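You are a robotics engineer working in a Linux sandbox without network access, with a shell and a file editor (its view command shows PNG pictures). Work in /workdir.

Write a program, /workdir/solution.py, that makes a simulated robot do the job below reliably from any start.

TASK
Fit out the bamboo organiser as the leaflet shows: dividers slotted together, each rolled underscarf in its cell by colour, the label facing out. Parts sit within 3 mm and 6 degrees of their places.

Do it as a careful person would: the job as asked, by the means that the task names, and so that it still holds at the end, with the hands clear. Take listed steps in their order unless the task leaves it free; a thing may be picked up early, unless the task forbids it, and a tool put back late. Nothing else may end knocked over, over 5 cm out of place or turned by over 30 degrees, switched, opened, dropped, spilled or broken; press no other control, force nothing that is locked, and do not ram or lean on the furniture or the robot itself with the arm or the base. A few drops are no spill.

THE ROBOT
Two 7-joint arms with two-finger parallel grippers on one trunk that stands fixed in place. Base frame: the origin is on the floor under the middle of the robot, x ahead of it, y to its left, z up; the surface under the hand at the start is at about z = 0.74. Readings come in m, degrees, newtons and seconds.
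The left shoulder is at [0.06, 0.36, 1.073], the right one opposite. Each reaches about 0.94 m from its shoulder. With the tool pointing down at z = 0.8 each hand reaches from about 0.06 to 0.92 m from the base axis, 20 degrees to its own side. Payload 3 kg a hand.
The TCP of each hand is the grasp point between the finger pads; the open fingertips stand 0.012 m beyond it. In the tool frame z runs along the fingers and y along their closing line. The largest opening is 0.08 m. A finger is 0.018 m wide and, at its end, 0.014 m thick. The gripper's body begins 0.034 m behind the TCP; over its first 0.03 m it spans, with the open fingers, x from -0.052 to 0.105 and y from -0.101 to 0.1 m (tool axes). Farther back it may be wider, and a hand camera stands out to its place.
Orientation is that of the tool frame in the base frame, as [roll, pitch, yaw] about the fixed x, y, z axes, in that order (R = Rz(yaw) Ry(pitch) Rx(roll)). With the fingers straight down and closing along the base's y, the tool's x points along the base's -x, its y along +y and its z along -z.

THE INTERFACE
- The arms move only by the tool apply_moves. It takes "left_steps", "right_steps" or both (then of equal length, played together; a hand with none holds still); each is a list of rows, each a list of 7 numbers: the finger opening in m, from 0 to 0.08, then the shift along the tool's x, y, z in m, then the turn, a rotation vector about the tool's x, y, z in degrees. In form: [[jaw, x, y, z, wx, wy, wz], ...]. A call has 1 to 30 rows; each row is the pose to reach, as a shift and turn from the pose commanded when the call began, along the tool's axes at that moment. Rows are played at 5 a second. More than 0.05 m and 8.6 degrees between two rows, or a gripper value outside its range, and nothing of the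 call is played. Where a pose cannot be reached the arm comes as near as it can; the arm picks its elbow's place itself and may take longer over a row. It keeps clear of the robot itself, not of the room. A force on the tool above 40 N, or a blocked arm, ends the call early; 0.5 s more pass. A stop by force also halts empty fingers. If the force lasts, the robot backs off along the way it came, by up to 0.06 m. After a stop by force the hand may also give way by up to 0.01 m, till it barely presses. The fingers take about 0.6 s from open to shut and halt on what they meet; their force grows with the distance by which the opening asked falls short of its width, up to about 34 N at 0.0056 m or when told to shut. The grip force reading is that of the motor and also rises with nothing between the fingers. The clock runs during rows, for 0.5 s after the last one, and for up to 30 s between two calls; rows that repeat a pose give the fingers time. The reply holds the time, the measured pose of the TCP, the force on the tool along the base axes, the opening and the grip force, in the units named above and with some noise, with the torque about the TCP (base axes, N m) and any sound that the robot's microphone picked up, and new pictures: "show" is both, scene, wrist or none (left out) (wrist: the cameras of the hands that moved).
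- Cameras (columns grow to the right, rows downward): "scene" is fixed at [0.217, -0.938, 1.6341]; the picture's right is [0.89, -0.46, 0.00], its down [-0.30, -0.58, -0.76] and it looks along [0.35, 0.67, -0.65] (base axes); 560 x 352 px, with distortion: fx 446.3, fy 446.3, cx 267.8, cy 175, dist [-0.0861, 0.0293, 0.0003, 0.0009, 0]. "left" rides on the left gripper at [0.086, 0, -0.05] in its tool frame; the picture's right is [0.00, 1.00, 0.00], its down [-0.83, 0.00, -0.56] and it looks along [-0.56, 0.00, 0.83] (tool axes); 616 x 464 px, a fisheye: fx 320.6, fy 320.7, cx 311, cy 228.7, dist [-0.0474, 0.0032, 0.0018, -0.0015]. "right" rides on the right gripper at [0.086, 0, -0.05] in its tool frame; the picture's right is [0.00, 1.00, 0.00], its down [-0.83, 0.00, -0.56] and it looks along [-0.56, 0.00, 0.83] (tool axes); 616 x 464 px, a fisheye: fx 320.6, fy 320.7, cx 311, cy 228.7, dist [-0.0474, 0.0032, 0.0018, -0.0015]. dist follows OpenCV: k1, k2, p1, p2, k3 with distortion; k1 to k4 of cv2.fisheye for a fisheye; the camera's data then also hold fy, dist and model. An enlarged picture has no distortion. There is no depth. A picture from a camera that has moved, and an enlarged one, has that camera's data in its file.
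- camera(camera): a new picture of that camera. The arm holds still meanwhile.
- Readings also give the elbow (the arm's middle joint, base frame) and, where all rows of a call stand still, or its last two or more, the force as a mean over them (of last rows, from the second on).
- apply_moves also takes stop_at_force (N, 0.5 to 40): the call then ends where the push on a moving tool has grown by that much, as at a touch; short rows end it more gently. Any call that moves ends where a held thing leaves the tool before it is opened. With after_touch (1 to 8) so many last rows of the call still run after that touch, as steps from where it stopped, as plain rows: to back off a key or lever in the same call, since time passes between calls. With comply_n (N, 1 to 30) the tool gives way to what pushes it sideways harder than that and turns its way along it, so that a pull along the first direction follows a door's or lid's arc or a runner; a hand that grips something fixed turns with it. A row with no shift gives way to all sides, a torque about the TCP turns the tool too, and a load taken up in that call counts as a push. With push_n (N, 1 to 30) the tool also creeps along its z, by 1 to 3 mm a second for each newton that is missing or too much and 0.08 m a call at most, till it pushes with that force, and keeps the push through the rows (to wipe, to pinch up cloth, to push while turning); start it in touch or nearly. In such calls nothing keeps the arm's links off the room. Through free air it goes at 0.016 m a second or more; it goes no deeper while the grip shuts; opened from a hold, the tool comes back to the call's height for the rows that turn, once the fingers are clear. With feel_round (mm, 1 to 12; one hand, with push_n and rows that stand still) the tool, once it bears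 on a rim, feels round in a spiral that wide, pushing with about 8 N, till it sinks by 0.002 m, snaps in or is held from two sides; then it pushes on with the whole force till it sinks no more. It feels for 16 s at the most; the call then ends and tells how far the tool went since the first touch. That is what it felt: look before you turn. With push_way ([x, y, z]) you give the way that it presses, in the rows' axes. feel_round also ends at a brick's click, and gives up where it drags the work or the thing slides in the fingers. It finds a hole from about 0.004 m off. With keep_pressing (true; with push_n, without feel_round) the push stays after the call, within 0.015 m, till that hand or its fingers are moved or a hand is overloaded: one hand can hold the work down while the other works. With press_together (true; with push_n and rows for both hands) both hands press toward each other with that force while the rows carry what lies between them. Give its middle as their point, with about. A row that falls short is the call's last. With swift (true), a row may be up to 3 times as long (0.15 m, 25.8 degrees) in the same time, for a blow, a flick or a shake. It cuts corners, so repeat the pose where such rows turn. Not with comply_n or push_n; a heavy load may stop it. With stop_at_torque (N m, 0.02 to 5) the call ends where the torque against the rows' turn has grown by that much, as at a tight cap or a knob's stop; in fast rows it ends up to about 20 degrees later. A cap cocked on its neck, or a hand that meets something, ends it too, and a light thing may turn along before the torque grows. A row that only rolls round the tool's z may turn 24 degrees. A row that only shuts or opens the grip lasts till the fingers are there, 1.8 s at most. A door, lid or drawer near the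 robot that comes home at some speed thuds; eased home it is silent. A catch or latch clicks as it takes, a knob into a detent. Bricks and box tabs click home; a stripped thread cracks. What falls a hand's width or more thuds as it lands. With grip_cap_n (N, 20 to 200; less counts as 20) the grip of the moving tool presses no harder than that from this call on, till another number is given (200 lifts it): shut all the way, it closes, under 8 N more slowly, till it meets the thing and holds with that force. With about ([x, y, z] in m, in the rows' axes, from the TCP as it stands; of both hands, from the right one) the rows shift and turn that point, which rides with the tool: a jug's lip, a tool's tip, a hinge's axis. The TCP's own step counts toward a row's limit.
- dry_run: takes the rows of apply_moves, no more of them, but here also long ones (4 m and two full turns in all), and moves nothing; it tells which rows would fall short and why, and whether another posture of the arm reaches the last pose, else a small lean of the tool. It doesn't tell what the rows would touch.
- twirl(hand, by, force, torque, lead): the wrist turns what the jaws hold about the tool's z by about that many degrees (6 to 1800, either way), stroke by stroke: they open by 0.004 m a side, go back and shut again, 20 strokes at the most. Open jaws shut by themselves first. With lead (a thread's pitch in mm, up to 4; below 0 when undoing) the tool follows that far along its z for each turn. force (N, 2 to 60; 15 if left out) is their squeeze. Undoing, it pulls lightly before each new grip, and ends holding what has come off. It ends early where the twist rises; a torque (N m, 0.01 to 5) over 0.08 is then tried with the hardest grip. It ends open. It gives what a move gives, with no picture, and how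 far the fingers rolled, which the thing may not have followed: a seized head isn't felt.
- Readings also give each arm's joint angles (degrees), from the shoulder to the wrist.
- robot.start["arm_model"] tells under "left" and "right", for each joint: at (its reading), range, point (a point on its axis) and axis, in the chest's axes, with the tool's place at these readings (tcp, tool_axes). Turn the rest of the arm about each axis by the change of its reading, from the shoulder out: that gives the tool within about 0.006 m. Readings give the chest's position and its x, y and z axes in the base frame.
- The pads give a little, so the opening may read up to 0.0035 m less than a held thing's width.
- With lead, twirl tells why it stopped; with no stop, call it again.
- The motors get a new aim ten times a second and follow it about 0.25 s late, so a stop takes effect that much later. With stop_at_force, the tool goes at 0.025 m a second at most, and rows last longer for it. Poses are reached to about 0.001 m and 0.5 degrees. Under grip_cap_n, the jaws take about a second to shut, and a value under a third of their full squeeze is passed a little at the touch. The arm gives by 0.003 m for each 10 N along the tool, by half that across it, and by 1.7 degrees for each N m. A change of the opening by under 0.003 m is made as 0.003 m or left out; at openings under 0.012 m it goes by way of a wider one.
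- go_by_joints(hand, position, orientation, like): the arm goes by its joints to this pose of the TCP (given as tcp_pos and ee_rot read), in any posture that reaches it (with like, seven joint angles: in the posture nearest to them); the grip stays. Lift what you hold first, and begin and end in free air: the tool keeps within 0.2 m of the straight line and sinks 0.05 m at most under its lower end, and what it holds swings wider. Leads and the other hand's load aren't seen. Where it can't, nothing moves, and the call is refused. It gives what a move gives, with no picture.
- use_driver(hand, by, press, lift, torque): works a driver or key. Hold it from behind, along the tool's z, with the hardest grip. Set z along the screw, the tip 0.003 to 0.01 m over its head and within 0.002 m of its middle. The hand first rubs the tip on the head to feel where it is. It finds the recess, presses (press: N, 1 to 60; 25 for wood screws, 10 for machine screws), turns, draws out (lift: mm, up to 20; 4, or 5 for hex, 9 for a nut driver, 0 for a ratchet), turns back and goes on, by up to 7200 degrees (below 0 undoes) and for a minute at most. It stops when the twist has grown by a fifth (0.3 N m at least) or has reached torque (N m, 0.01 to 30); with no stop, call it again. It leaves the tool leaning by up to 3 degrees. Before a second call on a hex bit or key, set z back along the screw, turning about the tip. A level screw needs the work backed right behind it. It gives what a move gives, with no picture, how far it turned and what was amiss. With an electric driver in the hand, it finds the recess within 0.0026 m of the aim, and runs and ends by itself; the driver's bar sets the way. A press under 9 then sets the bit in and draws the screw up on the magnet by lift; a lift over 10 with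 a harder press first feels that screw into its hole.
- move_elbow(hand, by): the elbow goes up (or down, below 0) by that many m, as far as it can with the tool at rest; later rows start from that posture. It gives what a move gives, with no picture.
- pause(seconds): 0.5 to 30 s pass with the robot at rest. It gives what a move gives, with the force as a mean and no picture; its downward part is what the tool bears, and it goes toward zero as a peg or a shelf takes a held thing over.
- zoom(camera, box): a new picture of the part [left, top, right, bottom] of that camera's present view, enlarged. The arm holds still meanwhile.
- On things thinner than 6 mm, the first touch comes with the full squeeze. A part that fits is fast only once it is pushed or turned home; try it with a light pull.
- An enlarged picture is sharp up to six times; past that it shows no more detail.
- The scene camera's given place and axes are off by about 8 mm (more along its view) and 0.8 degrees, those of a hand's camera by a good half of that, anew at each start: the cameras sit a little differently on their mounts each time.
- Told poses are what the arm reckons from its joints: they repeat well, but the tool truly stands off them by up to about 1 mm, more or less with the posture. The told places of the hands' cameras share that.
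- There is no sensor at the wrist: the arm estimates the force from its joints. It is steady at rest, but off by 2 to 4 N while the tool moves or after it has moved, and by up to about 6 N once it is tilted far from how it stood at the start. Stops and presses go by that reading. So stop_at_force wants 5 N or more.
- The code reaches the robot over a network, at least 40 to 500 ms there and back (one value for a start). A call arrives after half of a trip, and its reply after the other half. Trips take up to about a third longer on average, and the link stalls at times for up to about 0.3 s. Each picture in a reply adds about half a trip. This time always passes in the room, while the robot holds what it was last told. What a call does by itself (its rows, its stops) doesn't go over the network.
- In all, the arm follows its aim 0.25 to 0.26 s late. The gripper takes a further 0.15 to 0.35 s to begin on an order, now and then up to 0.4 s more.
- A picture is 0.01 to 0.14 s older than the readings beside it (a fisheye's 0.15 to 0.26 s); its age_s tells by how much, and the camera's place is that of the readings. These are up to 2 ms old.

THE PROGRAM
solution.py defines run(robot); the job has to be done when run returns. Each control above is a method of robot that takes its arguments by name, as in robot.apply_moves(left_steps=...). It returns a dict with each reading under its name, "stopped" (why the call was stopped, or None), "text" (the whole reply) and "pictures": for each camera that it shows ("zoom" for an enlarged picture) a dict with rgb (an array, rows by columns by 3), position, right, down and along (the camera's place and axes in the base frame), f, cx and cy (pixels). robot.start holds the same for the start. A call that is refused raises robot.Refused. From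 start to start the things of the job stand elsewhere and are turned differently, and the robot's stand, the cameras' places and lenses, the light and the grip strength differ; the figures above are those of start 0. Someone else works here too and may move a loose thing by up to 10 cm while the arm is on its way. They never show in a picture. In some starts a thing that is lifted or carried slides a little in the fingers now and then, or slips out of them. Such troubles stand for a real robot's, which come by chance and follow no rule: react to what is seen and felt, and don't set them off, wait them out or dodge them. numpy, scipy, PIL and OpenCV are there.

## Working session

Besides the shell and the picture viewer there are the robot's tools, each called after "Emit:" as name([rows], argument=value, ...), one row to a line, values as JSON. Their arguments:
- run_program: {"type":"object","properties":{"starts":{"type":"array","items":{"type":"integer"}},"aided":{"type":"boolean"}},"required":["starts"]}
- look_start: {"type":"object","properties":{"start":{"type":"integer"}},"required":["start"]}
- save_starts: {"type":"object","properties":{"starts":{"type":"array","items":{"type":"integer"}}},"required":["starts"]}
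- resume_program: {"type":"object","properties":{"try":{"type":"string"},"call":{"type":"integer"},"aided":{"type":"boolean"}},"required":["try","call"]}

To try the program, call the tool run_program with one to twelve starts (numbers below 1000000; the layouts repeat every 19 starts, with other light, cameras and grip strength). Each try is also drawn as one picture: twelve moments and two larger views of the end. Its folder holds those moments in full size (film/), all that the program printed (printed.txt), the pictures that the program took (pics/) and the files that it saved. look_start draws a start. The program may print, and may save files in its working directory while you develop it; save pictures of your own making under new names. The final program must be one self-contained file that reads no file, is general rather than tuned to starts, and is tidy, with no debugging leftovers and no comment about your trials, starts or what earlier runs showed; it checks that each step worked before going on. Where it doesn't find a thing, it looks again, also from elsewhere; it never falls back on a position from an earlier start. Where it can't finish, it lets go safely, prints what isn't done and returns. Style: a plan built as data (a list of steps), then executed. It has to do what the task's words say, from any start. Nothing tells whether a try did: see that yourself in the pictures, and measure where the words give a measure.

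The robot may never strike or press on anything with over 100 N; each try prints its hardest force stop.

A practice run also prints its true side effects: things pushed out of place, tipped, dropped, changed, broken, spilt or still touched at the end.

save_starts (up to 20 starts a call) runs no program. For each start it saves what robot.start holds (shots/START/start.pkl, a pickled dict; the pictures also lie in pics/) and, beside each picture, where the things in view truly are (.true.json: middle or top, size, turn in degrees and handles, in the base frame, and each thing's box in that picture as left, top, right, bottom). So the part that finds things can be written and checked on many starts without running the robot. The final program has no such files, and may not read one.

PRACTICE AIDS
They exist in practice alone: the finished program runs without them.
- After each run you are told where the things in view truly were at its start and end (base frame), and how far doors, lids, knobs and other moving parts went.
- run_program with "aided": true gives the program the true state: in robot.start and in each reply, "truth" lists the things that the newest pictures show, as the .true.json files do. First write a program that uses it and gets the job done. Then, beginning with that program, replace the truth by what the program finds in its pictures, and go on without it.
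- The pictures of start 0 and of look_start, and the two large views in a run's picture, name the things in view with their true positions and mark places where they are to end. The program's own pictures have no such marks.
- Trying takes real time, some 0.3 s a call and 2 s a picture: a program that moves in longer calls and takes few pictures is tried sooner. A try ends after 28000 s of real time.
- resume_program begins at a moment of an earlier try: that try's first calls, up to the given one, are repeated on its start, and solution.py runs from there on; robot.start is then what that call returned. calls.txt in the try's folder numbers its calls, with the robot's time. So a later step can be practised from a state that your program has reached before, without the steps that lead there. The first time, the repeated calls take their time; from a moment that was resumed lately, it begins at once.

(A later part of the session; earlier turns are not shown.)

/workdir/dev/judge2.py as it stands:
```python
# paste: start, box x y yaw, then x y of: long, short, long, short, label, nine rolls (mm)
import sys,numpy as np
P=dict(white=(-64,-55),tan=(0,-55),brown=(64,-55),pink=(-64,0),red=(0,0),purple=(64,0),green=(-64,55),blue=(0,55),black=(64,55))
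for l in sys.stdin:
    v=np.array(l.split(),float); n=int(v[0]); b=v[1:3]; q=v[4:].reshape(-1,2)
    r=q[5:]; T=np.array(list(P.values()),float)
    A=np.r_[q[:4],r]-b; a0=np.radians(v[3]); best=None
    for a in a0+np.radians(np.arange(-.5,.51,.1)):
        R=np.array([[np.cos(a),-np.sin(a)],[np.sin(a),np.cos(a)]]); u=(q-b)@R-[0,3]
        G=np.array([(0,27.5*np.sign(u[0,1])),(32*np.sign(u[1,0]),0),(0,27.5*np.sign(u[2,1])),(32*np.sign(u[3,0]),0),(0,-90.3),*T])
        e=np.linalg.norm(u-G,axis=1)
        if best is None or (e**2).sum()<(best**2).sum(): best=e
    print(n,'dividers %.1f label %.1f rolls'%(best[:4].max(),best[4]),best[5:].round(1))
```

```bash
cd /workdir/dev && python judge2.py <<'E'
174 666 48 -14 660 24 636 59 674 77 698 43 644 -37 592 13 653 -2 715 -19 604 67 667 50 729 34 619 119 680 104 743 88
175 713 121 -76 689 115 707 153 742 129 723 91 629 99 645 170 662 109 678 47 700 184 715 122 731 61 753 198 769 136 785 73
176 714 65 -24 704 42 687 81 727 92 745 54 678 -15 633 43 693 17 751 -10 657 93 715 67 774 40 680 143 738 117 797 90
177 708 50 150 721 72 735 32 693 24 680 64 753 125 790 63 734 95 678 126 763 14 707 47 651 80 735 -32 679 0 624 31
178 616 148 81 640 144 608 117 586 153 617 180 702 135 657 77 667 140 677 204 602 84 612 148 624 212 548 94 558 158 569 220
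179 718 153 -86 693 151 718 185 748 155 723 121 632 146 661 213 667 149 671 85 716 218 721 154 726 89 771 221 776 158 781 94
180 637 28 -102 612 33 645 58 666 22 632 -4 551 45 598 100 585 38 573 -23 652 90 639 27 626 -36 707 79 693 16 680 -47
181 736 69 -19 728 46 707 82 746 98 767 61 707 -13 657 39 718 21 779 0 677 93 736 72 798 51 695 145 754 124 816 103
182 561 47 107 584 55 567 16 532 39 549 77 645 72 629 1 611 62 592 124 577 -15 558 46 540 107 524 -31 506 30 487 92
183 662 69 170 666 94 693 61 656 40 630 73 678 155 734 109 670 120 608 132 724 54 661 66 598 78 714 1 651 12 587 23
184 675 61 82 699 57 667 29 645 65 677 92 763 49 717 -10 727 53 736 116 663 -3 673 60 681 125 609 5 618 69 628 131
185 663 106 -100 638 111 670 137 692 101 660 75 577 121 621 179 612 114 601 52 676 169 665 106 654 43 730 160 719 97 707 33
E
cd /workdir; sed -n 520,1130p solution.py | head -420
```

```text
174 dividers 0.6 label 0.5 rolls [1.2 0.3 0.6 0.8 0.9 0.9 1.3 0.5 0.5]
175 dividers 1.0 label 0.6 rolls [1.7 1.1 1.1 0.3 0.9 1.5 0.6 0.6 0.4]
176 dividers 0.9 label 0.6 rolls [1.7 0.9 1.2 1.3 0.8 1.3 1.3 0.8 1.4]
177 dividers 1.4 label 1.5 rolls [0.6 0.  1.2 1.8 0.6 0.6 0.6 0.2 0.9]
178 dividers 1.1 label 0.8 rolls [0.5 0.4 1.1 1.6 1.1 0.9 0.6 1.1 0.4]
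179 dividers 0.6 label 1.0 rolls [0.3 0.8 0.2 1.  0.8 0.4 0.4 0.5 0.3]
180 dividers 1.6 label 0.9 rolls [1.6 1.2 1.1 0.9 1.  1.2 0.2 0.8 1. ]
181 dividers 0.4 label 0.7 rolls [2.4 1.5 1.2 0.5 1.  0.6 0.6 1.  0.6]
182 dividers 1.0 label 0.5 rolls [0.4 0.2 0.8 0.4 0.2 0.5 0.  0.6 0.5]
183 dividers 1.2 label 0.3 rolls [0.5 1.4 0.5 0.6 0.5 0.6 0.8 0.5 1.7]
184 dividers 1.2 label 1.7 rolls [0.4 0.8 1.  1.1 1.7 0.3 1.1 0.5 2.1]
185 dividers 1.3 label 0.3 rolls [1.9 0.8 0.3 0.9 1.1 1.3 1.2 1.4 2.4]
        step, prior = np.zeros(len(free)), shift[free] / spread[free]
        for scale in (1.0, 0.6, 0.4, 0.4):
            weights = saturate(strengths) ** 2 / (1 + ((offsets - slopes @ step) / scale) ** 2) ** 2
            information = slopes.T @ (weights[:, None] * slopes) + np.eye(len(free))
            step = np.linalg.solve(information, slopes.T @ (weights * offsets) - prior)
        shift[free] += step * spread[free]
    found = (abs(offsets - slopes @ step) < 0.9) * np.clip(strengths / 0.06 - 0.3, 0, 1)
    error = spread.copy()
    error[free] *= np.sqrt(np.diag(inv(information)))
    return Fit(shift, float(found.mean()), len(found), error)


def best_shift(profiles, slopes):
    """Search ever more narrowly for the shift that puts the most edge strength under the samples."""
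    random = np.random.default_rng(0)
    keep = random.permutation(len(slopes))[:400]
    profiles, slopes = profiles[keep], slopes[keep]
    middle, size = profiles.shape[1] // 2, slopes.shape[1]
    weights = norm(slopes, axis=1) / norm(slopes, axis=1).sum()
    typical = weights @ norm(slopes, axis=1)
    trials = np.vstack([np.zeros(size), 1.2 * random.standard_normal((2500, size))])
    for width in (0.3, 0.15, 0.08, 0.04, 0.02):
        smooth = gaussian_filter1d(profiles, max(0.5, width * typical), axis=1)
        smooth -= gaussian_filter1d(profiles, 6 + 2 * width * typical, axis=1)
        smooth[:, [0, -1]] = 0
        columns = np.rint(middle + 2 * trials @ slopes.T).astype(int).clip(0, 2 * middle)
        scores = smooth[np.arange(len(slopes)), columns] @ weights * (1 - 0.01 * (trials ** 2).sum(1))
        best = trials[np.argsort(-scores)[:40]]
        trials = np.vstack([best, np.repeat(best, 30, 0) + 0.7 * width * random.standard_normal((1200, size))])
    return best[0]


def nearest_peaks(profiles):
    """For each profile, the offset in pixels and the strength of the edge that lies nearest its middle."""
    offsets = (np.arange(profiles.shape[1]) - profiles.shape[1] // 2)[1:-1] / 2
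    left, here, right = profiles[:, :-2], profiles[:, 1:-1], profiles[:, 2:]
    peaks = here * ((here > left) & (here >= right))
    rows, best = np.arange(len(here)), np.argmax(saturate(peaks) * np.exp(-offsets ** 2 / 5), 1)
    fine = (left - right)[rows, best] / np.minimum((left + right - 2 * here)[rows, best], -1e-9)
    return offsets[best] + fine.clip(-1, 1) / 4, peaks[rows, best]


def locate(views, outline, pose, spread, solids=(), search=True, about=None):
    """Fit an outline's pose near a guess. The spread is for x, y, z, yaw, pitch and roll of the frame
    given as about; by default that has the base's axes and lies at the guess."""
    about = frame(*pose[:3, 3]) if about is None else about
    rest = inv(about) @ pose
    result = fit(views, outline, lambda shift, view: inv(view.camera) @ about @ frame(*shift) @ rest,
                 spread, solids, search)
    return about @ frame(*result.shift) @ rest, result


def best_fit(fits):
    """Of several poses with their fits, the one with the most support."""
    return max(fits, key=lambda pair: pair[1].support, default=(None, None))


def colour_at(view, points, solids=()):
    """The typical colour at these points as logarithms, or None where most of them are hidden."""
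    seen = view.sees(points, solids)
    return np.median(view.sample(view.project(points[seen])), 0) - view.arm.tint if seen.mean() > 0.5 else None


def colour_distance(a, b):
    """How unlike two colours are; brightness counts for less than hue."""
    brighter = (a - b).mean(-1, keepdims=True)
    return norm(a - b - 0.86 * brighter, axis=-1)


class Level:
    """The pictures laid onto a level plane, where the edges that lie at its height agree."""

    STEP = 2.0

    def __init__(self, views, height, area):
        self.height, self.corner = height, np.array([area[0], area[2]], float)
        grid = np.moveaxis(np.mgrid[area[0]:area[1]:self.STEP, area[2]:area[3]:self.STEP], 0, -1)
        self.points = np.dstack([grid, np.full(grid.shape[:2], height)])
        edges, weight = 0, 0.5
        for view in views:
            pixels = view.project(self.points)
            steep = unit(view.camera[:3, 3] - self.points)[..., 2]
            seen = view.clear(pixels) * np.clip(4 * steep - 1.4, 0, 1)
            edges, weight = edges + seen * edge_field(view.sample(pixels)), weight + seen
        self.edges = smoothed(edges / weight, 0.7)

    def find(self, outline, yaws, count=1, apart=30.0):
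        """The best places for an outline's level edges at this height, as (score, x, y, yaw)."""
        top = abs(outline.points[:, 2] - outline.points[:, 2].max()) < 3
        top &= abs(outline.ways[:, 2]) < 0.1
        border = int(norm(outline.points[top, :2], axis=1).max() / self.STEP)
        shape = [cv2.getOptimalDFTSize(n + border) for n in self.edges.shape]
        spectrum = fft2(self.edges.astype(np.complex64), shape)
        scores = []
        for yaw in yaws:
            turn = frame(yaw=yaw)
            cells = np.rint(transform(turn, outline.points[top])[:, :2] / self.STEP).astype(int)
            ways = transform(turn, outline.ways[top])
            stencil = np.zeros(shape, np.complex64)
            np.add.at(stencil, tuple((cells % shape).T), (ways[:, 1] + 1j * ways[:, 0]) ** 2 / top.sum())
            scores.append(ifft2(spectrum * np.conj(fft2(stencil))).real[:self.edges.shape[0], :self.edges.shape[1]])
        best, turn = np.max(scores, 0), np.argmax(scores, 0)
        peaks = np.argwhere((best == maximum_filter(best, int(2 * apart / self.STEP) + 1)) & (best > 0.02))
        places = [(float(best[i, j]), *self.points[i, j, :2], yaws[turn[i, j]]) for i, j in peaks]
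        return sorted(places, reverse=True)[:count]


# ---------------------------------------------------------------- the things

TABLE = 740.0
RIM = 50.0
HOLDER = 36.0
SHADE = np.array([-0.72, -0.77, -0.8])


@dataclass(eq=False)
class Grip:
    """The hand's pose in a part's frame, the width between the pads, how awkward it is, how much deeper
    the fingertips feel for what the part lies on, and how far the shutting fingers turn a leaning plate."""
    pose: np.ndarray
    width: float
    cost: float = 0.0
    deeper: float = 0.0
    askew: float = 0.0

    @property
    def rank(self):
        """Whether the hand comes from the part's top (1), its side (0) or its bottom (-1)."""
        return int(self.pose[2, 2] / 0.8)


@dataclass(eq=False)
class Kind:
    """A shape. That of a part also has a coarse sketch, marks that show its colour, the turns that leave it
    unchanged, its grips, its play once it is in its place, and how its marks darken when it stands upright."""
    solid: Solid
    outline: Outline
    sketch: Outline = None
    marks: np.ndarray = None
    turns: np.ndarray = None
    grips: list = None
    play: tuple = None
    shade: np.ndarray = 0.0

    def underside(self, pose):
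        solid = self.solid.at(pose)
        return (solid.centres[:, 2] - solid.halves @ abs(solid.directions[:, 2])).min()


@dataclass(eq=False)
class Thing:
    """A thing, what it stands in, whether it is known to be at its pose, the grips that have missed it,
    and how often it has jammed on the way into its place."""
    name: str
    kind: Kind
    colour: tuple = None
    home: "Thing" = None
    pose: np.ndarray = None
    sure: bool = False
    misses: list = field(default_factory=list)
    jams: int = 0

    @property
    def solid(self):
        return self.kind.solid.at(self.pose)


@dataclass
class Hold:
    """A part with its pose in the hand's frame. Where that is in doubt, the part is better taken anew."""
    part: Thing
    pose: np.ndarray
    width: float
    doubtful: bool = False

    @property
    def grip(self):
        return Grip(inv(self.pose), self.width)


def plate_sketch(half_length, half_height, slots=()):
    corners = [(i * half_length, 0, j * half_height) for i, j in ((1, 1), (-1, 1), (-1, -1), (1, -1), (1, 1))]
    lines = [*zip(corners, corners[1:]), *(((x, 0, 0), (x, 0, z)) for x, z in slots)]
    return Outline([(a, b, (0, 1, 0), (0, -1, 0), True) for a, b in lines], 9.0)


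def divider_kind(length, strips, slots):
    """A divider has a dark strip along its top. It is taken by its faces, best over its middle where it hangs
    level, by a corner where it leans on something, and by its edges where it lies flat."""
    half = length / 2
    edges = [edge for edge in block_edges((-half, half, -2, 2, -15, 18)) if edge[0][0] == edge[1][0] and edge[0][2] < 0]
    edges += [edge for edge in block_edges((5 - half, half - 5, -2, 2, -20, 18))
              if edge[0][0] != edge[1][0] and edge[0][2] < 0]
    for start, end in strips:
        edges += block_edges((start, end, -2.07, 2.07, 18, 20))
    marks = np.array([(x * half, 0, z) for z in (19, 9, -12) for x in (-0.9, -0.6, -0.15, 0.15, 0.6, 0.9)])
    grips = [Grip(frame(x, 0, 15, 0, pitch), 4, abs(pitch) / 5 + x / 10)
             for x, pitch in product((0, 55), (0, -10, -20, 10))]
    grips += [Grip(frame(x, 0, 22), 4, 8 + x / 10) for x in (0, 55)]
    places = [*product((7 - half, 0, half - 7), (-25, 0)), (7 - half, 25)]
    grips += [Grip(frame(roll=flip) @ frame(x, 0, 13, 0, pitch, askew) @ frame(z=5), 4, 12 + abs(askew) / 4, 0, askew)
              for flip, (x, pitch), askew in product((0, 180), places, (-22, 0, 22))]
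    grips += [Grip(frame(x, 12.5 * side, roll=-90 * side), 40, 5, 7) for x in (-60, -15, 15, 60) for side in (-1, 1)]
    return Kind(Solid.blocks((-half, half, -2, 2, -20, 20)), Outline(edges, 3.0), plate_sketch(half, 20, slots), marks,
                frames(0, 0, 0, (0, 180), 0, 0), grips, (0.4, 0.7, 4, 0.4, 3, 0), (marks[:, 2:] < 18) * SHADE)


LONG = divider_kind(187, [(-93.2, -36.3), (-27.7, 27.7), (36.3, 93.2)], [(-32, 20), (32, 20)])
SHORT = divider_kind(160, [(-79.7, 79.7)], [(-27.5, -20), (27.5, -20)])
LABEL_SPANS = (-30, 30, -0.75, 0.75, -23, 23)
LABEL = Kind(Solid.blocks(LABEL_SPANS), Outline(block_edges(LABEL_SPANS, True), 2.0), plate_sketch(30, 23),
             np.array(list(product((-24, -8, 8, 24), [0], (-17, 17)))), frames(0, 0, 0, 0, 0, 0),
             [Grip(frame(yaw=yaw) @ frame(29.5, 0, 24), 1.5) for yaw in (0, 180)], (1.5, 1, 4, 1, 5, 3), SHADE)
ROLL = Kind(Solid.cylinder(22.5, 68), Outline(cylinder_edges(23.1, 68, 5.1, 40, True)),
            Outline(cylinder_edges(23.5, 68, 3, 12, False), 14.0), np.array(list(product((-9, 9), (-9, 9), (-22, 22)))),
            frames(0, 0, 0, range(0, 360, 10), 0, (0, 180)),
            [*(Grip(frame(0, 0, 27, 0, pitch), 45, abs(pitch) / 10) for pitch in (0, -15, -30, 10, 20, 30)),
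             *(Grip(frame(0, 0, 27, 0, pitch), 45, 5) for pitch in (-90, -75, -62, -45, 45, 62, 75, 90)),
             Grip(frame(pitch=90), 45), Grip(frame(roll=90), 68, 3)], (3, 3, 0, 0, 0, 0))
BOX = Kind(Solid.blocks((-102, 102, -88.5, 88.5, 0, 8), (-35, 35, -94, -88, 9, HOLDER),
                        (-102, 102, -88.5, -80.5, 0, RIM), (-102, 102, 80.5, 88.5, 0, RIM),
                        (-102, -94, -88.5, 88.5, 0, RIM), (94, 102, -88.5, 88.5, 0, RIM)),
           Outline(rectangle_edges(102, 88.5, RIM) + rectangle_edges(94, 80.5, RIM)))

RACK_SLOTS = {"first long divider": (LONG, frame(0, 76, 25)), "second long divider": (LONG, frame(0, 38, 25)),
              "first short divider": (SHORT, frame(0, 0, 25)), "second short divider": (SHORT, frame(0, -38, 25)),
              "label": (LABEL, frame(0, -76, 28))}
RACK = Kind(Solid.blocks((-25, 25, -92, 92, 0, 5), (-25, 25, -92, -78, 0, 17), (-25, 25, 79, 92, 0, 17),
                         *((-25, 25, y + 3, y + 35, 0, 17) for y in (-76, -38, 0, 38))),
            Outline(rectangle_edges(25, 92, 17)))

SHEET_LEAN = frame(pitch=-26.8)
SHEET = Kind(Solid(transform(SHEET_LEAN, [[0, 0, 150]]) + [90, 0, 0], np.array([[100.0, 216, 155]]),
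                   np.array([[1, 0, 0], [0, 1, 0], SHEET_LEAN[:3, 2]])),
             Outline(moved_edges(drawn_edges([(0, 210, 297), (0, 210, 0), (0, -210, 0), (0, -210, 297)], [-1, 0, 0]),
                                 SHEET_LEAN), 6.0))

COLOURS = {"white": (0.49, 0.61, 0.56), "tan": (0.40, 0.39, 0.18), "brown": (-0.21, -0.33, -0.48),
           "pink": (0.42, 0.30, 0.31), "red": (0.18, -0.38, -0.36), "purple": (-0.13, -0.22, 0.13),
           "green": (-0.32, 0.04, -0.24), "blue": (-0.36, -0.07, 0.23), "black": (-0.47, -0.34, -0.34)}
STRIP, BAMBOO, GREY, CARD = (-0.75, -0.8, -0.92), (0.2, 0.1, -0.26), (0.38, 0.46, 0.42), (0.6, 0.66, 0.58)
PLATE_COLOURS = {LONG: [STRIP] * 6 + [BAMBOO] * 12, SHORT: [STRIP] * 6 + [GREY] * 12, LABEL: CARD}
ROLL_RIM = Outline(drawn_edges(ring(22, 0), UP))
ROLL_END = np.array([(x, y, 33.0) for x, y in product(range(-15, 16, 3), repeat=2) if x * x + y * y < 260])

CELLS = {55: ("green", "blue", "black"), 0: ("pink", "red", "purple"), -55: ("white", "tan", "brown")}
LEAFLET = {"second long divider": frame(0, 27.5, 28), "first long divider": frame(0, -27.5, 28),
           "second short divider": frame(32, 0, 28, 90), "first short divider": frame(-32, 0, 28, 90),
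           **{f"{colour} roll": frame(x, y, 42) for y, row in CELLS.items() for x, colour in zip((-64, 0, 64), row)},
           "label": frame(0, -90.3, 35)}


def line(length):
    return Outline(drawn_edges([(0, -length / 2, 0), (0, length / 2, 0)], UP))


# ---------------------------------------------------------------- looking for a strayed part

def one_per_cell(places, costs):
    """The index of the cheapest place in each cell of a unit grid, the cheapest first."""
    order = np.argsort(costs)
    return order[np.sort(np.unique(np.rint(places[order]), axis=0, return_index=True)[1])]


class Sighting:
    """A view with its edges, and with how far each line of sight goes before it meets something known."""

    def __init__(self, view, solids):
        self.view, self.eye = view, view.camera[:3, 3]
        grid = view.grid()
        depth = np.min([solid.entry(self.eye, view.rays(grid.reshape(-1, 2)), 1.5) for solid in solids], 0)
        self.depth = depth.reshape(grid.shape[:2]) * np.where(view.clear(grid), 1, -1)
        self.edges = smoothed(edge_field(view.log), 2.0)

    def read(self, points):
        """The pixels of the points, whether they are in sight, and the edges there."""
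        pixels = self.view.project(points)
        columns, rows = np.moveaxis(np.rint(pixels).astype(int).clip(0, np.array(self.edges.shape[::-1]) - 1), -1, 0)
        return pixels, norm(points - self.eye, axis=-1) < self.depth[rows // 4, columns // 4], self.edges[rows, columns]


class Search:
    """Tries very many poses of a part against a few views. It cannot be where the firm solids are, but
    it may have pushed the loose ones a little aside."""

    TRIALS = 30000

    def __init__(self, part, views, firm, loose):
        self.part, self.kind, self.views, self.firm, self.loose = part, part.kind, views, firm, loose
        self.sightings = [Sighting(view, firm + loose) for view in views]
        self.random = np.random.default_rng(0)

    def unlikeness(self, marks, upright=0.0):
        """How far the colours seen at each set of marks are from the part's."""
        total, count, colours = 0.18, 0.7, self.part.colour + self.kind.shade * np.square(upright)
        for sighting in self.sightings:
            pixels, seen, _ = sighting.read(marks)
            distances = colour_distance(sighting.view.sample(pixels) - sighting.view.arm.tint, colours)
            total, count = total + seen * np.minimum(distances, 0.5), count + seen
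        return (total / count).mean(1)

    def score(self, poses):
        """How well each pose lays the part's sketch on edges and its marks on their colours."""
        sketch, total, count = self.kind.sketch, 0, 0
        points, ways = transform(poses, sketch.points), sketch.ways @ np.swapaxes(poses[:, :3, :3], 1, 2)
        for sighting in self.sightings:
            shown = sketch.shown(transform(inv(poses), sighting.eye[None]))
            pixels, seen, edges = sighting.read(points[shown])
            way = unit(sighting.view.project(points[shown] + ways[shown]) - pixels) @ [1, -1j]
            owners = np.nonzero(shown)[0]
            total = total + np.bincount(owners, seen * (edges * way ** 2).real, len(poses))
            count = count + np.bincount(owners, 0.5 + 0.5 * seen, len(poses))
        unlike = self.unlikeness(transform(poses, self.kind.marks), 1 - abs(poses[:, 2:3, 1:2]))
        return total / count * np.exp(-unlike / 0.2)

    def fitting(self, poses, slack):
        """Which poses rest on something and take up no other thing's room."""
        firm, loose = (self.kind.solid.gaps(poses, solids) for solids in (self.firm, self.loose))
        fits = (firm > -slack) & (np.minimum(firm, loose) < 3 + slack)
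        for solid in self.loose:
            distinct = norm(poses[:, :3, 3] - solid.centres, axis=1) > 12
            fits &= distinct | (self.kind.solid.gaps(poses, [solid]) > -slack)
        return fits

    def roll_trials(self, points):
        """Poses, mostly standing or lying, round the points that look most like the roll."""
        points, count = points[np.argsort(self.unlikeness(points[:, None]))[:self.TRIALS]], self.TRIALS
        square = self.random.random(count) < 0.6
        pitch = np.where(square, self.random.choice([0, 90], count), self.random.uniform(0, 90, count))
        return frame(*points.T, self.random.uniform(0, 360, count), pitch)

    def plate_trials(self, points):
        """Poses with a long edge through points at which the edges of all views agree on one direction."""
        readings = (sighting.read(points) for sighting in self.sightings)
        strengths = sum(seen * np.sqrt(abs(edges)) for _, seen, edges in readings)
        points, planes = points[np.argsort(-strengths)[:2 * self.TRIALS]], 0
        for sighting in self.sightings:
            pixels, seen, edges = sighting.read(points)
            onward = sighting.view.rays(pixels + np.c_[np.cos(np.angle(edges) / 2), np.sin(np.angle(edges) / 2)])
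            normals = unit(np.cross(points - sighting.eye, onward))
            planes = planes + np.sqrt(seen * abs(edges))[:, None, None] * normals[:, :, None] * normals[:, None]
        values, vectors = np.linalg.eigh(planes)
        chosen = np.repeat(one_per_cell(points / 14, 60 * values[:, 0] - values.sum(1))[:self.TRIALS // 50], 50)
        x, y, z = vectors[chosen, :, 0].T
        along, turn, side = self.random.uniform(-1, 1, (3, len(chosen)))
        edge = frame(*points[chosen].T, np.degrees(np.arctan2(y, x)), np.degrees(np.arcsin(z)), 115 * turn)
        length, _, height = self.kind.solid.halves[0]
        return edge @ frame(along * length, 0, -height, roll=180 * (side > 0.2))

    def find(self, middle, least):
        """The part's pose at rest within 170 mm of the middle; None unless the evidence is more than the least.
        It is likelier to rest low down than to perch on other things."""
        round_part = self.kind is ROLL
        points = self.random.uniform([-170, -170, 20 * round_part], [170, 170, 125], (20 * self.TRIALS, 3))
        points += [*middle, TABLE]
        poses = self.roll_trials(points) if round_part else self.plate_trials(points)
        poses = np.concatenate([poses, frame(z=-np.arange(120.0)) @ self.part.pose])
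        spread, slack = (np.array([5, 5, 5, 0, 12, 12]), 7) if round_part else (np.array([14, 2.5, 2.5, 2, 2, 20]), 3)
        for size in (1, 1, 0.7, 0.5, 0.3, 0.2):
            scores = np.concatenate([self.score(batch) for batch in np.array_split(poses, 10)])
            order = np.argsort(-scores)[:1500]
            order = order[self.fitting(poses[order], slack + 7 * size)]
            places = np.c_[poses[order, :3, 3] / (4 + 8 * size), poses[order, :3, 2]]
            order = order[one_per_cell(places, -scores[order])]
            if not len(order):
                return None
            far_apart = order[one_per_cell(poses[order, :3, 3] / 50, -scores[order])[:6]]
            order = np.r_[far_apart, order[~np.isin(order, far_apart)]][:60]
            best = poses[order]
            changes = size * spread * self.random.standard_normal((60 * len(best), 6))
            poses = np.concatenate([best, np.repeat(best, 60, 0) @ frame(*changes.T)])
        found, screens = [], self.firm[1:] + self.loose
        for pose, score in zip(best[:14], scores[order]):
            for size in (0.4, 0.16):
                pose, result = locate(self.views, self.kind.outline, pose, size * spread, screens, about=pose)
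            evidence = result.support * score * np.interp(pose[2, 3] - TABLE, (25, 60), (1.25, 1))
            if result.support > 0.5 and evidence > least and self.fitting(pose[None], slack)[0]:
                found.append((evidence, pose))
        return max(found, key=lambda pair: pair[0])[1] if found else None


# ---------------------------------------------------------------- what is where

BOX_CREEP = (1.5, 1.5, 0.3, 0.6, 0, 0)


class Table:
    """What is known of the things on the table, and how it is read from pictures."""

    def __init__(self, arms):
        self.arms = arms
        self.fixtures = [Solid.blocks((150, 1400, -1200, 900, 600, TABLE - 3))]
        self.box, self.rack = Thing("box", BOX), Thing("rack", RACK)
        self.plates = [Thing(name, kind, PLATE_COLOURS[kind], self.rack) for name, (kind, _) in RACK_SLOTS.items()]
        self.rolls = [Thing(f"{name} roll", ROLL, colour) for name, colour in COLOURS.items()]
        self.parts = {part.name: part for part in self.plates + self.rolls}

    def nearer_arm(self, spot):
        return next(arm for arm in self.arms if arm.side == ("right" if spot[1] < 80 else "left"))

    def holder(self, part):
        return next((arm for arm in self.arms if arm.held and arm.held.part is part), None)

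    def things(self, *without, sure=True):
        """The things that are in no hand and are known to stand where they were last seen, or else are not."""
        return [thing for thing in (self.box, self.rack, *self.parts.values())
                if thing.sure == sure and thing not in without and not self.holder(thing)]

    def solids(self, *without):
        return [thing.solid for thing in self.things(*without)] + [
            arm.held.part.kind.solid.at(arm.pose @ arm.held.pose)
            for arm in self.arms if arm.held and arm.held.part not in without]

    def settle(self, thing, pose):
        """Note a thing's pose; what stands in it goes along."""
        for part in self.parts.values():
            if part.home is thing:
                part.pose = pose @ inv(thing.pose) @ part.pose
        thing.pose, thing.sure = pose, True
```

View /workdir/runs/059_start175/film.png

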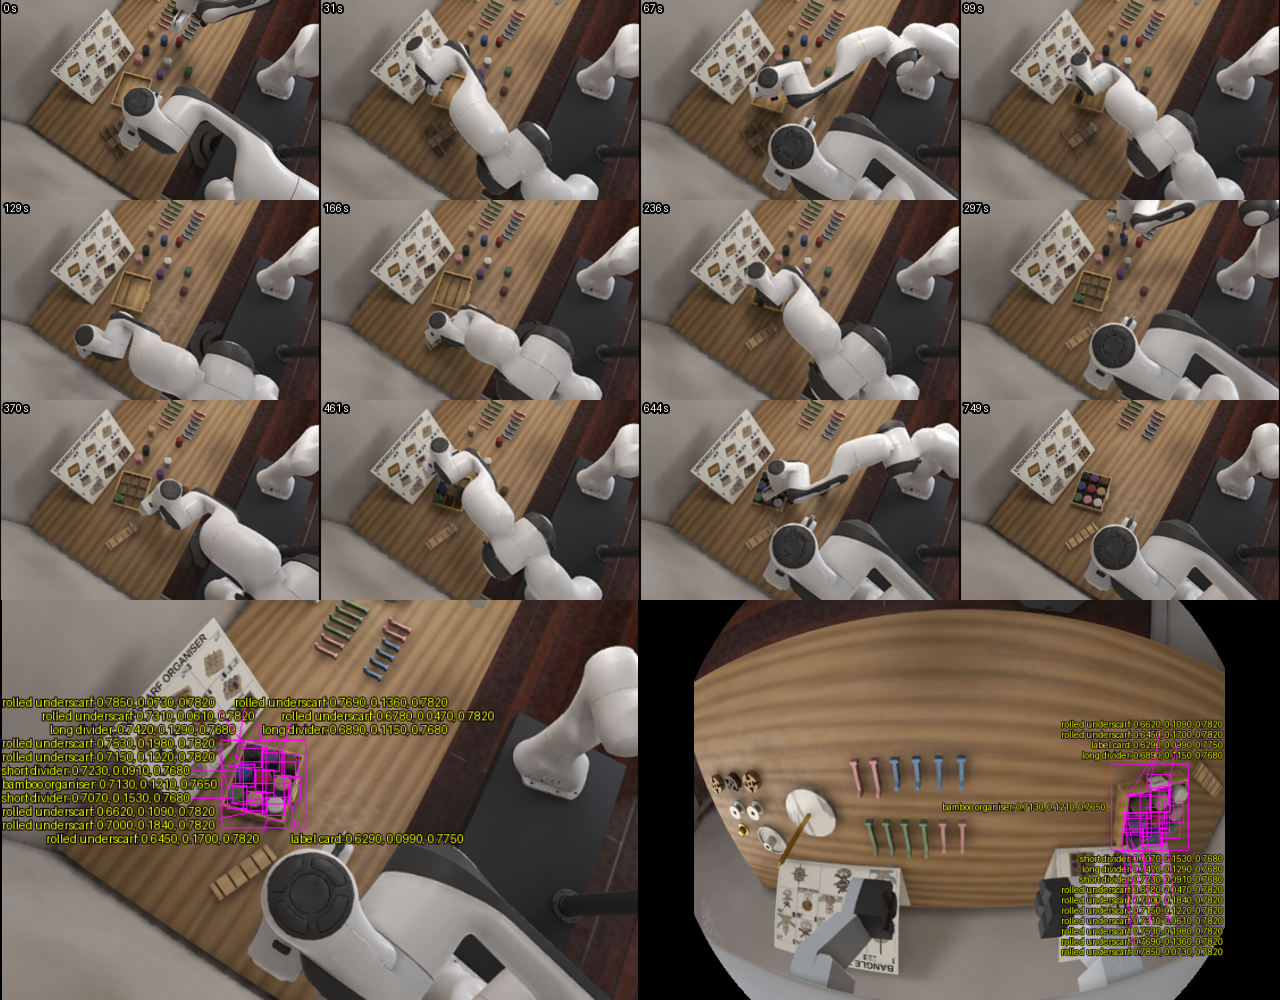

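```bash
cd /workdir; sed -n 940,1330p solution.py
```

```text
    def find_box(self, views, facing=0.0):
        """The box by its rim, which leaves a half turn open."""
        level = Level(views, TABLE + RIM, (250, 1000, -300, 500))
        for score, x, y, yaw in level.find(BOX.outline, facing + np.arange(-90, 90, 2.0)):
            if score > 0.27:
                return self.settle(self.box, frame(x, y, TABLE, yaw))
        raise Setback("the box is not to be seen")

    def calibrate(self, arm, views, trust):
        """Find how the hand's camera sits on its mount, and the box with it, from views of the rim."""
        box = self.box.pose
        rows, sides = [np.diag(1 / np.r_[trust, trust, 0.01, 8, 8, 8])], [np.zeros(6)]
        for view in views:
            pose, result = locate([view], BOX.outline, box, (10, 10, 10, 1.5, 0, 0))
            if result.support > 0.6:
                weight = 1 / (0.5 + norm(result.error[:3])) ** 2
                rows.append(weight * np.c_[np.eye(3), -view.told[:3, :3]])
                sides.append(weight * (pose - box)[:3, 3])
        shifts = np.linalg.lstsq(np.vstack(rows), np.concatenate(sides), rcond=None)[0]
        box, arm.mount = frame(*shifts[:3]) @ box, arm.mount + np.r_[shifts[3:], 0, 0, 0]
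        for spread, search in ((1.0, True), (3.0, False), (3.0, False)):
            mount = arm.mount
            result = fit(views, BOX.outline,
                         lambda shift, view: inv(view.told @ frame(*mount + shift[:6])) @ box @ frame(*shift[6:]),
                         spread * np.array([2, 2, 2, 0.4, 0.4, 0.4, 1.5, 1.5, 0, 0.7]), search=search)
            box, arm.mount = box @ frame(*result.shift[6:]), mount + result.shift[:6]
        if result.support < 0.65:
            raise Setback(f"the {arm.side} camera's views of the box do not agree")
        self.settle(self.box, box)

    def find_holder(self, views):
        """Turn the box's frame so that the wall with the brass posts of the label holder lies toward -y."""
        xs = np.arange(-44, 45)
        patch = np.array([[(x, -93, z) for z in range(16, 33, 2)] for x in xs], float)
        evidence = {}
        for yaw in (0, 180):
            side = self.box.pose @ frame(yaw=yaw)
            points = transform(side, patch)
            facing = [(-unit(transform(inv(side), view.camera[:3, 3]) - patch[44, 4])[1], view) for view in views
                      if view.sees(points.reshape(-1, 3), self.solids(self.box)).all()]
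            square, view = max(facing, key=lambda pair: pair[0], default=(0, None))
            if square > 0.28:
                warmth = view.sample(view.project(points)).mean(1) @ [1, 0, -1]
                evidence[yaw] = warmth[abs(abs(xs) - 30) < 4].mean() - warmth[abs(abs(xs) - 30) > 8].mean() - 0.17
        if not evidence or len(evidence) == 2 and evidence[0] * evidence[180] > 0:
            raise Setback("the label holder is not to be seen")
        if evidence.get(180, 0) > evidence.get(0, 0):
            self.box.pose = self.box.pose @ frame(yaw=180)

    def find_fixtures(self, views):
        """The standing leaflet, and the walls at the table's far and left edges."""
        level = Level(views, TABLE, (350, 1250, -500, 800))
        lines = level.find(line(420), np.arange(-16.0, 17), 20, 40)
        feet = (frame(x, y, TABLE, yaw) for _, x, y, yaw in lines if 700 < x < 1100)
        fits = (locate(views, SHEET.outline, foot, (4, 25, 0, 1, 0, 0)) for foot in feet)
        sheet = next((pose for pose, result in fits if result.support > 0.33), None)
        if sheet is None:
            raise Setback("the leaflet is not to be seen")
        far = [x for _, x, _, _ in level.find(line(140), [0], 300) if x > sheet[0, 3] + 170]
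        left = [y for _, _, y, _ in level.find(line(500), np.arange(86.0, 95), 20, 60) if y > 400]
        if not (far and left):
            raise Setback("the table's edges are not to be seen")
        self.fixtures[1:] = [SHEET.solid.at(sheet), Solid.blocks((far[0] - 10, 1500, -1200, 900, 600, 2000)),
                             Solid.blocks((0, 1500, left[0] - 6, 1200, 600, 2000))]
        for arm in self.arms:
            arm.elbow_limit = left[0] - 135

    def find_rack(self, views, known=None):
        """The rack by the plates that still stand in it. From a known pose it has not turned far."""
        def edges(chosen):
            return sum((moved_edges(plate.kind.outline.edges, RACK_SLOTS[plate.name][1]) for plate in chosen), [])

        plates = [plate for plate in self.plates if plate.home is self.rack]
        tops = Outline(edges([plate for plate in plates if plate.kind is not LABEL] or plates), 3.0)
        whole = Outline(edges(plates) + RACK.outline.edges, 3.0)
        level = Level(views, TABLE + tops.points[:, 2].max(), (300, 1000, 0, 680))
        yaws = np.arange(-180, 180, 2.0) if known is None else numbers(known)[3] + np.arange(-44, 45, 2.0)
        guesses = [frame(x, y, TABLE, yaw) for _, x, y, yaw in level.find(tops, yaws, 4, 15)]
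        trials = [locate(views, whole, guess, (3, 3, 0, 1, 0, 0)) for guess in [*guesses, known] if guess is not None]
        pose, result = best_fit(trials)
        if not result or result.support < (0.45 if known is None else 0.35):
            raise Setback("the rack is not to be seen")
        self.rack.pose, self.rack.sure = pose, True
        for plate in plates:
            plate.pose, plate.sure = pose @ RACK_SLOTS[plate.name][1], True

    def roll_colour(self, views, pose, solids=()):
        colours = [colour_at(view, transform(pose, ROLL_END), solids) for view in views]
        colours = [colour for colour in colours if colour is not None]
        return np.median(colours, 0) if colours else None

    def upright_rolls(self, views):
        """The poses and colours of the things that look most like standing rolls."""
        found, taken = [], self.fixtures[1:] + self.solids()
        for _, x, y, _ in Level(views, TABLE + 64, (270, 1000, -470, 250)).find(ROLL_RIM, [0], 30, 18):
            pose = frame(x, y, TABLE + 34)
            if len(found) < len(self.rolls) and ROLL.solid.gaps(pose[None], taken)[0] > -10:
                pose, result = locate(views, ROLL.outline, pose, (2, 2, 0, 0, 0, 0), taken)
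                colour = self.roll_colour(views, pose)
                if result.support > 0.42 and colour is not None:
                    found.append((pose, colour))
                    taken.append(ROLL.solid.at(pose))
        return found

    def find_rolls(self, views):
        """All nine rolls, named by their colours, and with them each camera's tint."""
        for roll in self.rolls:
            roll.sure = False
        found = self.upright_rolls([view for view in views if view.arm.side == "right"])
        if len(found) < len(self.rolls):
            raise Setback(f"only {len(found)} of the rolls are to be seen")
        poses, colours = map(np.array, zip(*found))
        palette = np.array(list(COLOURS.values()))
        distances = colour_distance(palette[:, None], colours - colours.mean(0))
        for roll, match in zip(self.rolls, linear_sum_assignment(distances ** 2)[1]):
            roll.pose, roll.sure = poses[match], True
        if max(distances[linear_sum_assignment(distances ** 2)]) > 0.25:
            raise Setback("the rolls' colours are not those of the leaflet")
        for arm in self.arms:
            own = [view for view in views if view.arm is arm]
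            seen = [(self.roll_colour(own, roll.pose, self.solids(roll)), roll) for roll in self.rolls]
            arm.tint = arm.tint + np.median([colour - roll.colour for colour, roll in seen if colour is not None], 0)

    def review_rolls(self, view):
        """Notice the rolls that no longer stand on the table where they did."""
        for roll in self.things():
            if (roll.kind is ROLL and not roll.home and roll.pose[2, 2] > 0.99
                    and unit(view.camera[:3, 3] - roll.pose[:3, 3])[2] > 0.55):
                colour = self.roll_colour([view], roll.pose, self.solids(roll))
                if colour is not None and colour_distance(colour, roll.colour) > 0.15:
                    self.confirm(roll, [view], (2, 2, 0, 0, 0, 0), 0.4)

    def confirm(self, thing, views, spread, least=0.5, about=None):
        """Fit a thing near where it is believed to be. True if it is there."""
        pose, result = locate(views, thing.kind.outline, thing.pose, spread, self.solids(thing), about=about)
        thing.sure = result.support > least
        if thing.sure:
            self.settle(thing, pose)
        return thing.sure

    def sits(self, part, views, within=2.2):
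        """Whether the part is seen to sit in its place."""
        goal = self.box.pose @ LEAFLET[part.name]
        pose, result = locate(views, part.kind.outline, goal, part.kind.play, self.solids(part), about=goal)
        error = numbers(inv(goal) @ pose)
        in_place = norm(error[:2]) < within and abs(error[2]) < 4.5 and abs(error[3:]).max() < 5
        part.sure = in_place and result.support > 0.45
        part.pose, part.home = (pose, self.box) if part.sure else (part.pose, None)
        return part.sure

    def confirm_any(self, thing, views, guesses, spread):
        """Fit a thing from each of several guesses. True if the best of the fits holds."""
        fits = [locate(views, thing.kind.outline, guess, spread, self.solids(thing), about=guess) for guess in guesses]
        pose, result = best_fit(fits)
        thing.sure = result.support > 0.5
        if thing.sure:
            self.settle(thing, pose)
        return thing.sure

    def leans_in_slot(self, plate, views):
        """Whether the plate is seen in its slot of the rack, where it may have been knocked aslant."""
        leans = frame(z=-15) @ frame(roll=(0, -8, 8, -16, 16)) @ frame(z=15)
        guesses = self.rack.pose @ RACK_SLOTS[plate.name][1] @ leans
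        return self.confirm_any(plate, views, guesses, (2, 0.7, 0.5, 0.7, 0, 2))

    def waits(self, part, view):
        """Whether a part is seen ready to be taken, where it stood or in the hand that offers it."""
        giver = self.holder(part)
        if not giver:
            self.review_rolls(view)
            return part.sure and self.confirm(part, [view], (2.5, 2.5, 0.3, 1, 0, 0), 0.4)
        swung = giver.pose @ frames(0, 0, (0, -6), 0, (-12, -8, -4, 0, 4, 8, 12), 0) @ giver.held.pose
        return (self.confirm(part, [view], (3, 2, 1.5, 3, 3, 2), 0.4, part.pose)
                or self.confirm_any(part, [view], swung, (2, 2, 1.5, 2, 2, 2)))

    def straighten(self, part, views):
        """A part that was found nearly upright or flat, or nearly on the table, is taken to be just that."""
        values = numbers(part.pose)
        leans = wrap(values[4:], 90)
        if abs(values[4]) < 45:
            values[4:] -= leans * (abs(leans) < (4, 7))
        height = part.kind.underside(frame(*values)) - TABLE
        values[2] -= height * (abs(height) < 4)
        if part.kind.solid.gaps(frame(*values)[None], self.solids(part))[0] > -3:
            part.pose = frame(*values)
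            self.confirm(part, views, (1, 1, abs(height) >= 4, 0.5, 0, 0), 0.4)

    def find_again(self, thing, views, middle, least=0.1):
        """Look for a thing in views of the table round the middle. True if it is found."""
        if thing is self.box:
            with suppress(Setback):
                self.find_box(views, numbers(thing.pose)[3])
            return self.confirm(thing, views, (3, 3, 0.3, 1.5, 0, 0))
        if any(plate.home is self.rack for plate in self.plates) and norm(middle - self.rack.pose[:2, 3]) < 250:
            with suppress(Setback):
                self.find_rack(views, self.rack.pose)
        if thing.home is self.rack and self.leans_in_slot(thing, views):
            return True
        thing.home = None
        if norm((thing.pose - self.box.pose @ LEAFLET[thing.name])[:2, 3]) < 30:
            if self.find_again(self.box, views, middle) and self.sits(thing, views):
                return True
        top, sheet, *walls = self.fixtures
        firm = [top, sheet.at(frame(0 if thing.kind is ROLL else -25)), *walls, *self.solids(thing, *self.plates)]
        loose = [plate.solid for plate in self.things(thing) if plate in self.plates]
        pose = Search(thing, views, firm, loose).find(middle, least)
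        if pose is None:
            return False
        if thing.kind in (ROLL, LABEL):
            look_alikes = pose @ frames(0, 0, 0, (0, 180), 0, (0, 180))
            pose = max(look_alikes, key=lambda alike: (alike * thing.pose)[:3, :3].sum())
        self.settle(thing, pose)
        self.straighten(thing, views)
        return thing.sure


# ---------------------------------------------------------------- finding the way

CARRY_HEIGHT = 832.0
BACK_OFF = 50.0
APPROACH, RELEASE = 16.0, 10.0
ELBOW_ROOM = 150.0
DETOUR = 10.0


def raised(pose, by):
    return frame(z=by) @ pose


@dataclass
class Way:
    """An arm and grip for a part, and the hand's pose at the end of a leg. That ends at the "goal", at a
    free "spot", with the part "dragged" along, or in the air, from where another way goes on."""
    cost: float
    hand: np.ndarray = None
    part: Thing = None
    arm: Arm = None
    grip: Grip = None
    then: "str | Way" = None


def cheapest(ways):
    return min(ways, key=lambda way: way.cost, default=Way(np.inf))


class Planner:
    """Chooses stances, viewpoints and routes that keep clear of everything on the table."""

    def __init__(self, table):
        self.table, self.ceiling, self.blocked_spots = table, [], []

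    def gaps(self, arm, poses):
        """The least gap of the hand and its load at each pose."""
        obstacles = self.table.fixtures + self.ceiling + self.table.solids(arm.held and arm.held.part)
        obstacles += [hand_solid(other.width).at(other.pose) for other in self.table.arms if other is not arm]
        gaps = hand_solid(arm.held.width if arm.held else max(arm.jaw, arm.width)).gaps(poses, obstacles)
        return np.minimum(gaps, arm.held.part.kind.solid.gaps(poses @ arm.held.pose, obstacles)) if arm.held else gaps

    def route(self, arm, goal):
        """The stops of a clear way to the goal, or None."""
        ways = sorted(product((0, 900, 960, 1030), (0, 60, 130, 220)), key=lambda way: max(way[0], 860) + way[1])
        for margin, back, (height, pull) in product((15, 6), (0, 100), ways):
            ends = arm.pose, goal @ frame(z=back)
            stops = [frame(-pull, 0, max(0, height - pose[2, 3])) @ pose for pose in ends] + [goal]
            path = np.array([arm.pose, *arm.path(stops, 15, 6)])
            gaps = self.gaps(arm, path)
            steps = np.r_[0, np.cumsum(norm(np.diff(path[:, :3, 3], axis=0), axis=1))] / 8
            needed = np.minimum(margin, np.minimum(gaps[0] + steps, gaps[-1] + steps[-1] - steps)) - 1.5
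            if (gaps >= needed).all() and arm.posture(path[1:])[1].min() > 3:
                return [stop for before, stop in zip([arm.pose] + stops, stops) if not np.allclose(before, stop)]
        return None

    def travel(self, arm, goal):
        stops = self.route(arm, goal)
        if stops is None:
            raise Setback(f"there is no clear way for the {arm.side} hand")
        if stops:
            arm.sweep(*stops)

    def look_at(self, arm, target, bearing, lean, distance):
        """A view of the target from as near to the given direction and distance as the arm can come."""
        changes = np.array(list(product(range(-90, 91, 15), range(-24, 17, 8), (0, 30, 70))), float)
        changes = changes[np.argsort(abs(changes) @ [1 / 15, 1 / 8, 1 / 40])]
        bearings, leans, distances = (changes + [bearing, lean, distance]).T
        poses = frame(yaw=bearings, pitch=leans - 22)
        poses[:, :3, 3] = target + frame(yaw=bearings, pitch=leans)[:, :3, 2] * distances[:, None]
        poses = poses @ frame(*-CAMERA_IN_HAND)
        for pose in poses[(self.gaps(arm, poses) > 15) & (arm.posture(poses)[1] > 10) & (leans > -3)][:12]:
            stops = self.route(arm, pose)
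            if stops:
                arm.sweep(*stops)
                return [arm.look()]
        return []

    def stance(self, arm, part, grip, poses, opened, others=()):
        """The cost of the easiest hand pose that holds the part by the grip at one of the poses, and that pose."""
        poses = (poses[:, None] @ part.kind.turns).reshape(-1, 4, 4)
        hands = poses @ grip.pose
        level = hands[:, 2, 2] > 0.45
        if not level.any():
            return np.inf, None
        poses, hands = poses[level], hands[level]
        lift = max(0, CARRY_HEIGHT - part.kind.underside(poses[0]))
        stages = np.concatenate([hands, hands @ frame(z=BACK_OFF / 2), hands @ frame(z=BACK_OFF), raised(hands, lift)])
        obstacles = [*self.table.fixtures, *self.table.solids(part), *others]
        gaps = hand_solid(min(WIDEST, grip.width + opened)).gaps(stages, obstacles).reshape(4, -1).min(0)
        across = -hands[:, 1, 3] * np.sign(arm.rest[1, 3])
        room, fits = np.full(len(hands), -1.0), (gaps > 1) & (across < 280) & (hands[:, 1, 3] > -500)
        if fits.any():
            room[fits] = arm.posture(stages[np.tile(fits, 4)])[1].reshape(4, -1).min(0)
        twist = abs(arm.numbers(hands)[:, 3] - arm.bearing(hands[:, :3, 3]))
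        costs = 25 / np.maximum(gaps - 0.5, 0.5) + 35 / np.maximum(room - 3.5, 0.5) + twist / 200
        costs += np.interp(across, (130, 245, 280), (0, 6, 30)) + np.interp(hands[:, 2, 2], (0.45, 0.6), (20, 0))
        costs[room <= 4] = np.inf
        return costs.min() + grip.cost + DETOUR * part.misses.count(grip), hands[costs.argmin()]

    def holds(self, part, pose, opened):
        """The ways in which the arms can hold the part at the pose."""
        ways = [Way(*self.stance(arm, part, grip, pose[None], opened), part, arm, grip)
                for arm, grip in product(self.table.arms, part.kind.grips)]
        return [way for way in ways if way.cost < np.inf]

    def starts(self, part):
        if holder := self.table.holder(part):
            return [Way(0.0, holder.pose, part, holder, holder.held.grip)]
        return self.holds(part, part.pose, APPROACH)

    def to_poses(self, starts, poses, then, further_cost=0.0):
        stances = [self.stance(start.arm, start.part, start.grip, poses, RELEASE) for start in starts if len(poses)]
        return cheapest(replace(start, cost=start.cost + cost + further_cost, hand=hand, then=then)
                        for start, (cost, hand) in zip(starts, stances))

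    def to_other_hand(self, start, end):
        """The hands meet in the air, each leaning to its own side."""
        lean = -45 * np.sign(start.arm.rest[1, 3])
        hands = np.concatenate(frames((520, 620), 0, 1000, 0, 0, lean)[:, None] @ frame(yaw=(0, 90, 180, 270)))
        ways = []
        for hand, room in zip(hands, start.arm.posture(hands)[1]):
            if room > 8:
                giver = hand_solid(start.grip.width + APPROACH).at(hand)
                offered = hand @ inv(start.grip.pose)
                cost, _ = self.stance(end.arm, end.part, end.grip, offered[None], APPROACH, [giver])
                ways.append(replace(start, cost=start.cost + 35 / room + cost + end.cost, hand=hand, then=end))
        return cheapest(ways)

    def to_goal(self, starts, goal):
        """The best next leg for a part: straight to the goal, over to the other hand, or to a free spot."""
        part, held = starts[0].part, starts[0].arm.held
        direct = [replace(start, cost=10 * DETOUR) for start in starts] if held and held.doubtful else starts
        best = self.to_poses([start for start in direct if start.grip.rank == 1], goal[None], "goal")
        if best.cost < 2 * DETOUR or part.kind is LABEL:
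            return best
        ends = [end for end in self.holds(part, goal, RELEASE) if end.grip.rank == 1 and not end.grip.askew]
        halfways = [Way(3 * DETOUR, None, part, arm, grip)
                    for arm, grip in product(self.table.arms, part.kind.grips) if grip.deeper]
        for start, end in sorted(product(direct, ends + halfways), key=lambda pair: pair[0].cost + pair[1].cost):
            rights_it = end.grip.rank == start.grip.rank + 1 and start.arm is not end.arm
            if rights_it and start.cost + end.cost + 5 < best.cost:
                best = cheapest([best, self.to_other_hand(start, end)])
        for turned, detour in ((frame(), DETOUR), (frame(roll=90), 4 * DETOUR)):
            further_cost = detour + cheapest(ends).cost
            if best.cost > cheapest(starts).cost + further_cost:
                best = cheapest([best, self.to_poses(starts, self.free_spots(part, turned), "spot", further_cost)])
        return best

    def drags(self, part):
        """Straight pulls under the shut fingertips that bring a lying divider to where a hand has room at it,
        or else nearer to the robot. It may brush what stands beside it."""
        obstacles = self.table.fixtures[1:] + self.table.solids(part)
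        spot, pulls = frame(*part.pose[:2, 3], TABLE + 2, numbers(part.pose)[3]), []
        for length, way in product((50, 100, 160), ring(1, 0, 24)[:-1]):
            shifts = frame(*np.linspace(0, length, 10) * way[:, None])
            end = shifts[-1] @ spot @ frame(roll=90)
            gaps = part.kind.solid.gaps(shifts @ part.pose, obstacles, 60)
            brushing = max(0, min(0, gaps[0]) - gaps.min())
            if brushing < 15 and end[0, 3] > 400:
                stuck = not self.holds(part, end, APPROACH)
                if not stuck or way[0] < -0.5:
                    pulls.append((4 * brushing + (100 - length / 5 if stuck else length / 5 - gaps[-1]), way, shifts))
        presses = spot @ frames((-60, 0, 60), 0, 2, range(0, 360, 15), (0, -7, -15, -30, 15), (0, -7, 7, -15, 15))
        presses = presses @ frame(*(np.sign(presses[:, 2, :3].round(3)) * [9, 14, 12]).T)
        presses = presses[hand_solid(0).gaps(presses, obstacles, 10) > 1]
        arm = self.table.nearer_arm(spot[:2, 3])
        for _, way, shifts in sorted(pulls, key=lambda pull: pull[0]) if len(presses) else ():
            paths = shifts @ (frame(*-8 * way) @ presses)[:, None]
            gaps = hand_solid(0).gaps(paths.reshape(-1, 4, 4), obstacles, 10).reshape(len(paths), -1).min(1)
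            order = np.argsort(presses[:, :3, 3] @ way / 6 - gaps, kind="stable")
            for path in paths[order[gaps[order] > 3][:30]]:
                if arm.posture(np.concatenate([path, raised(path, 100)]))[1].min() > 10:
                    yield Way(0.0, path[-1], part, arm, Grip(inv(part.pose) @ path[0], 0), "dragged")
```

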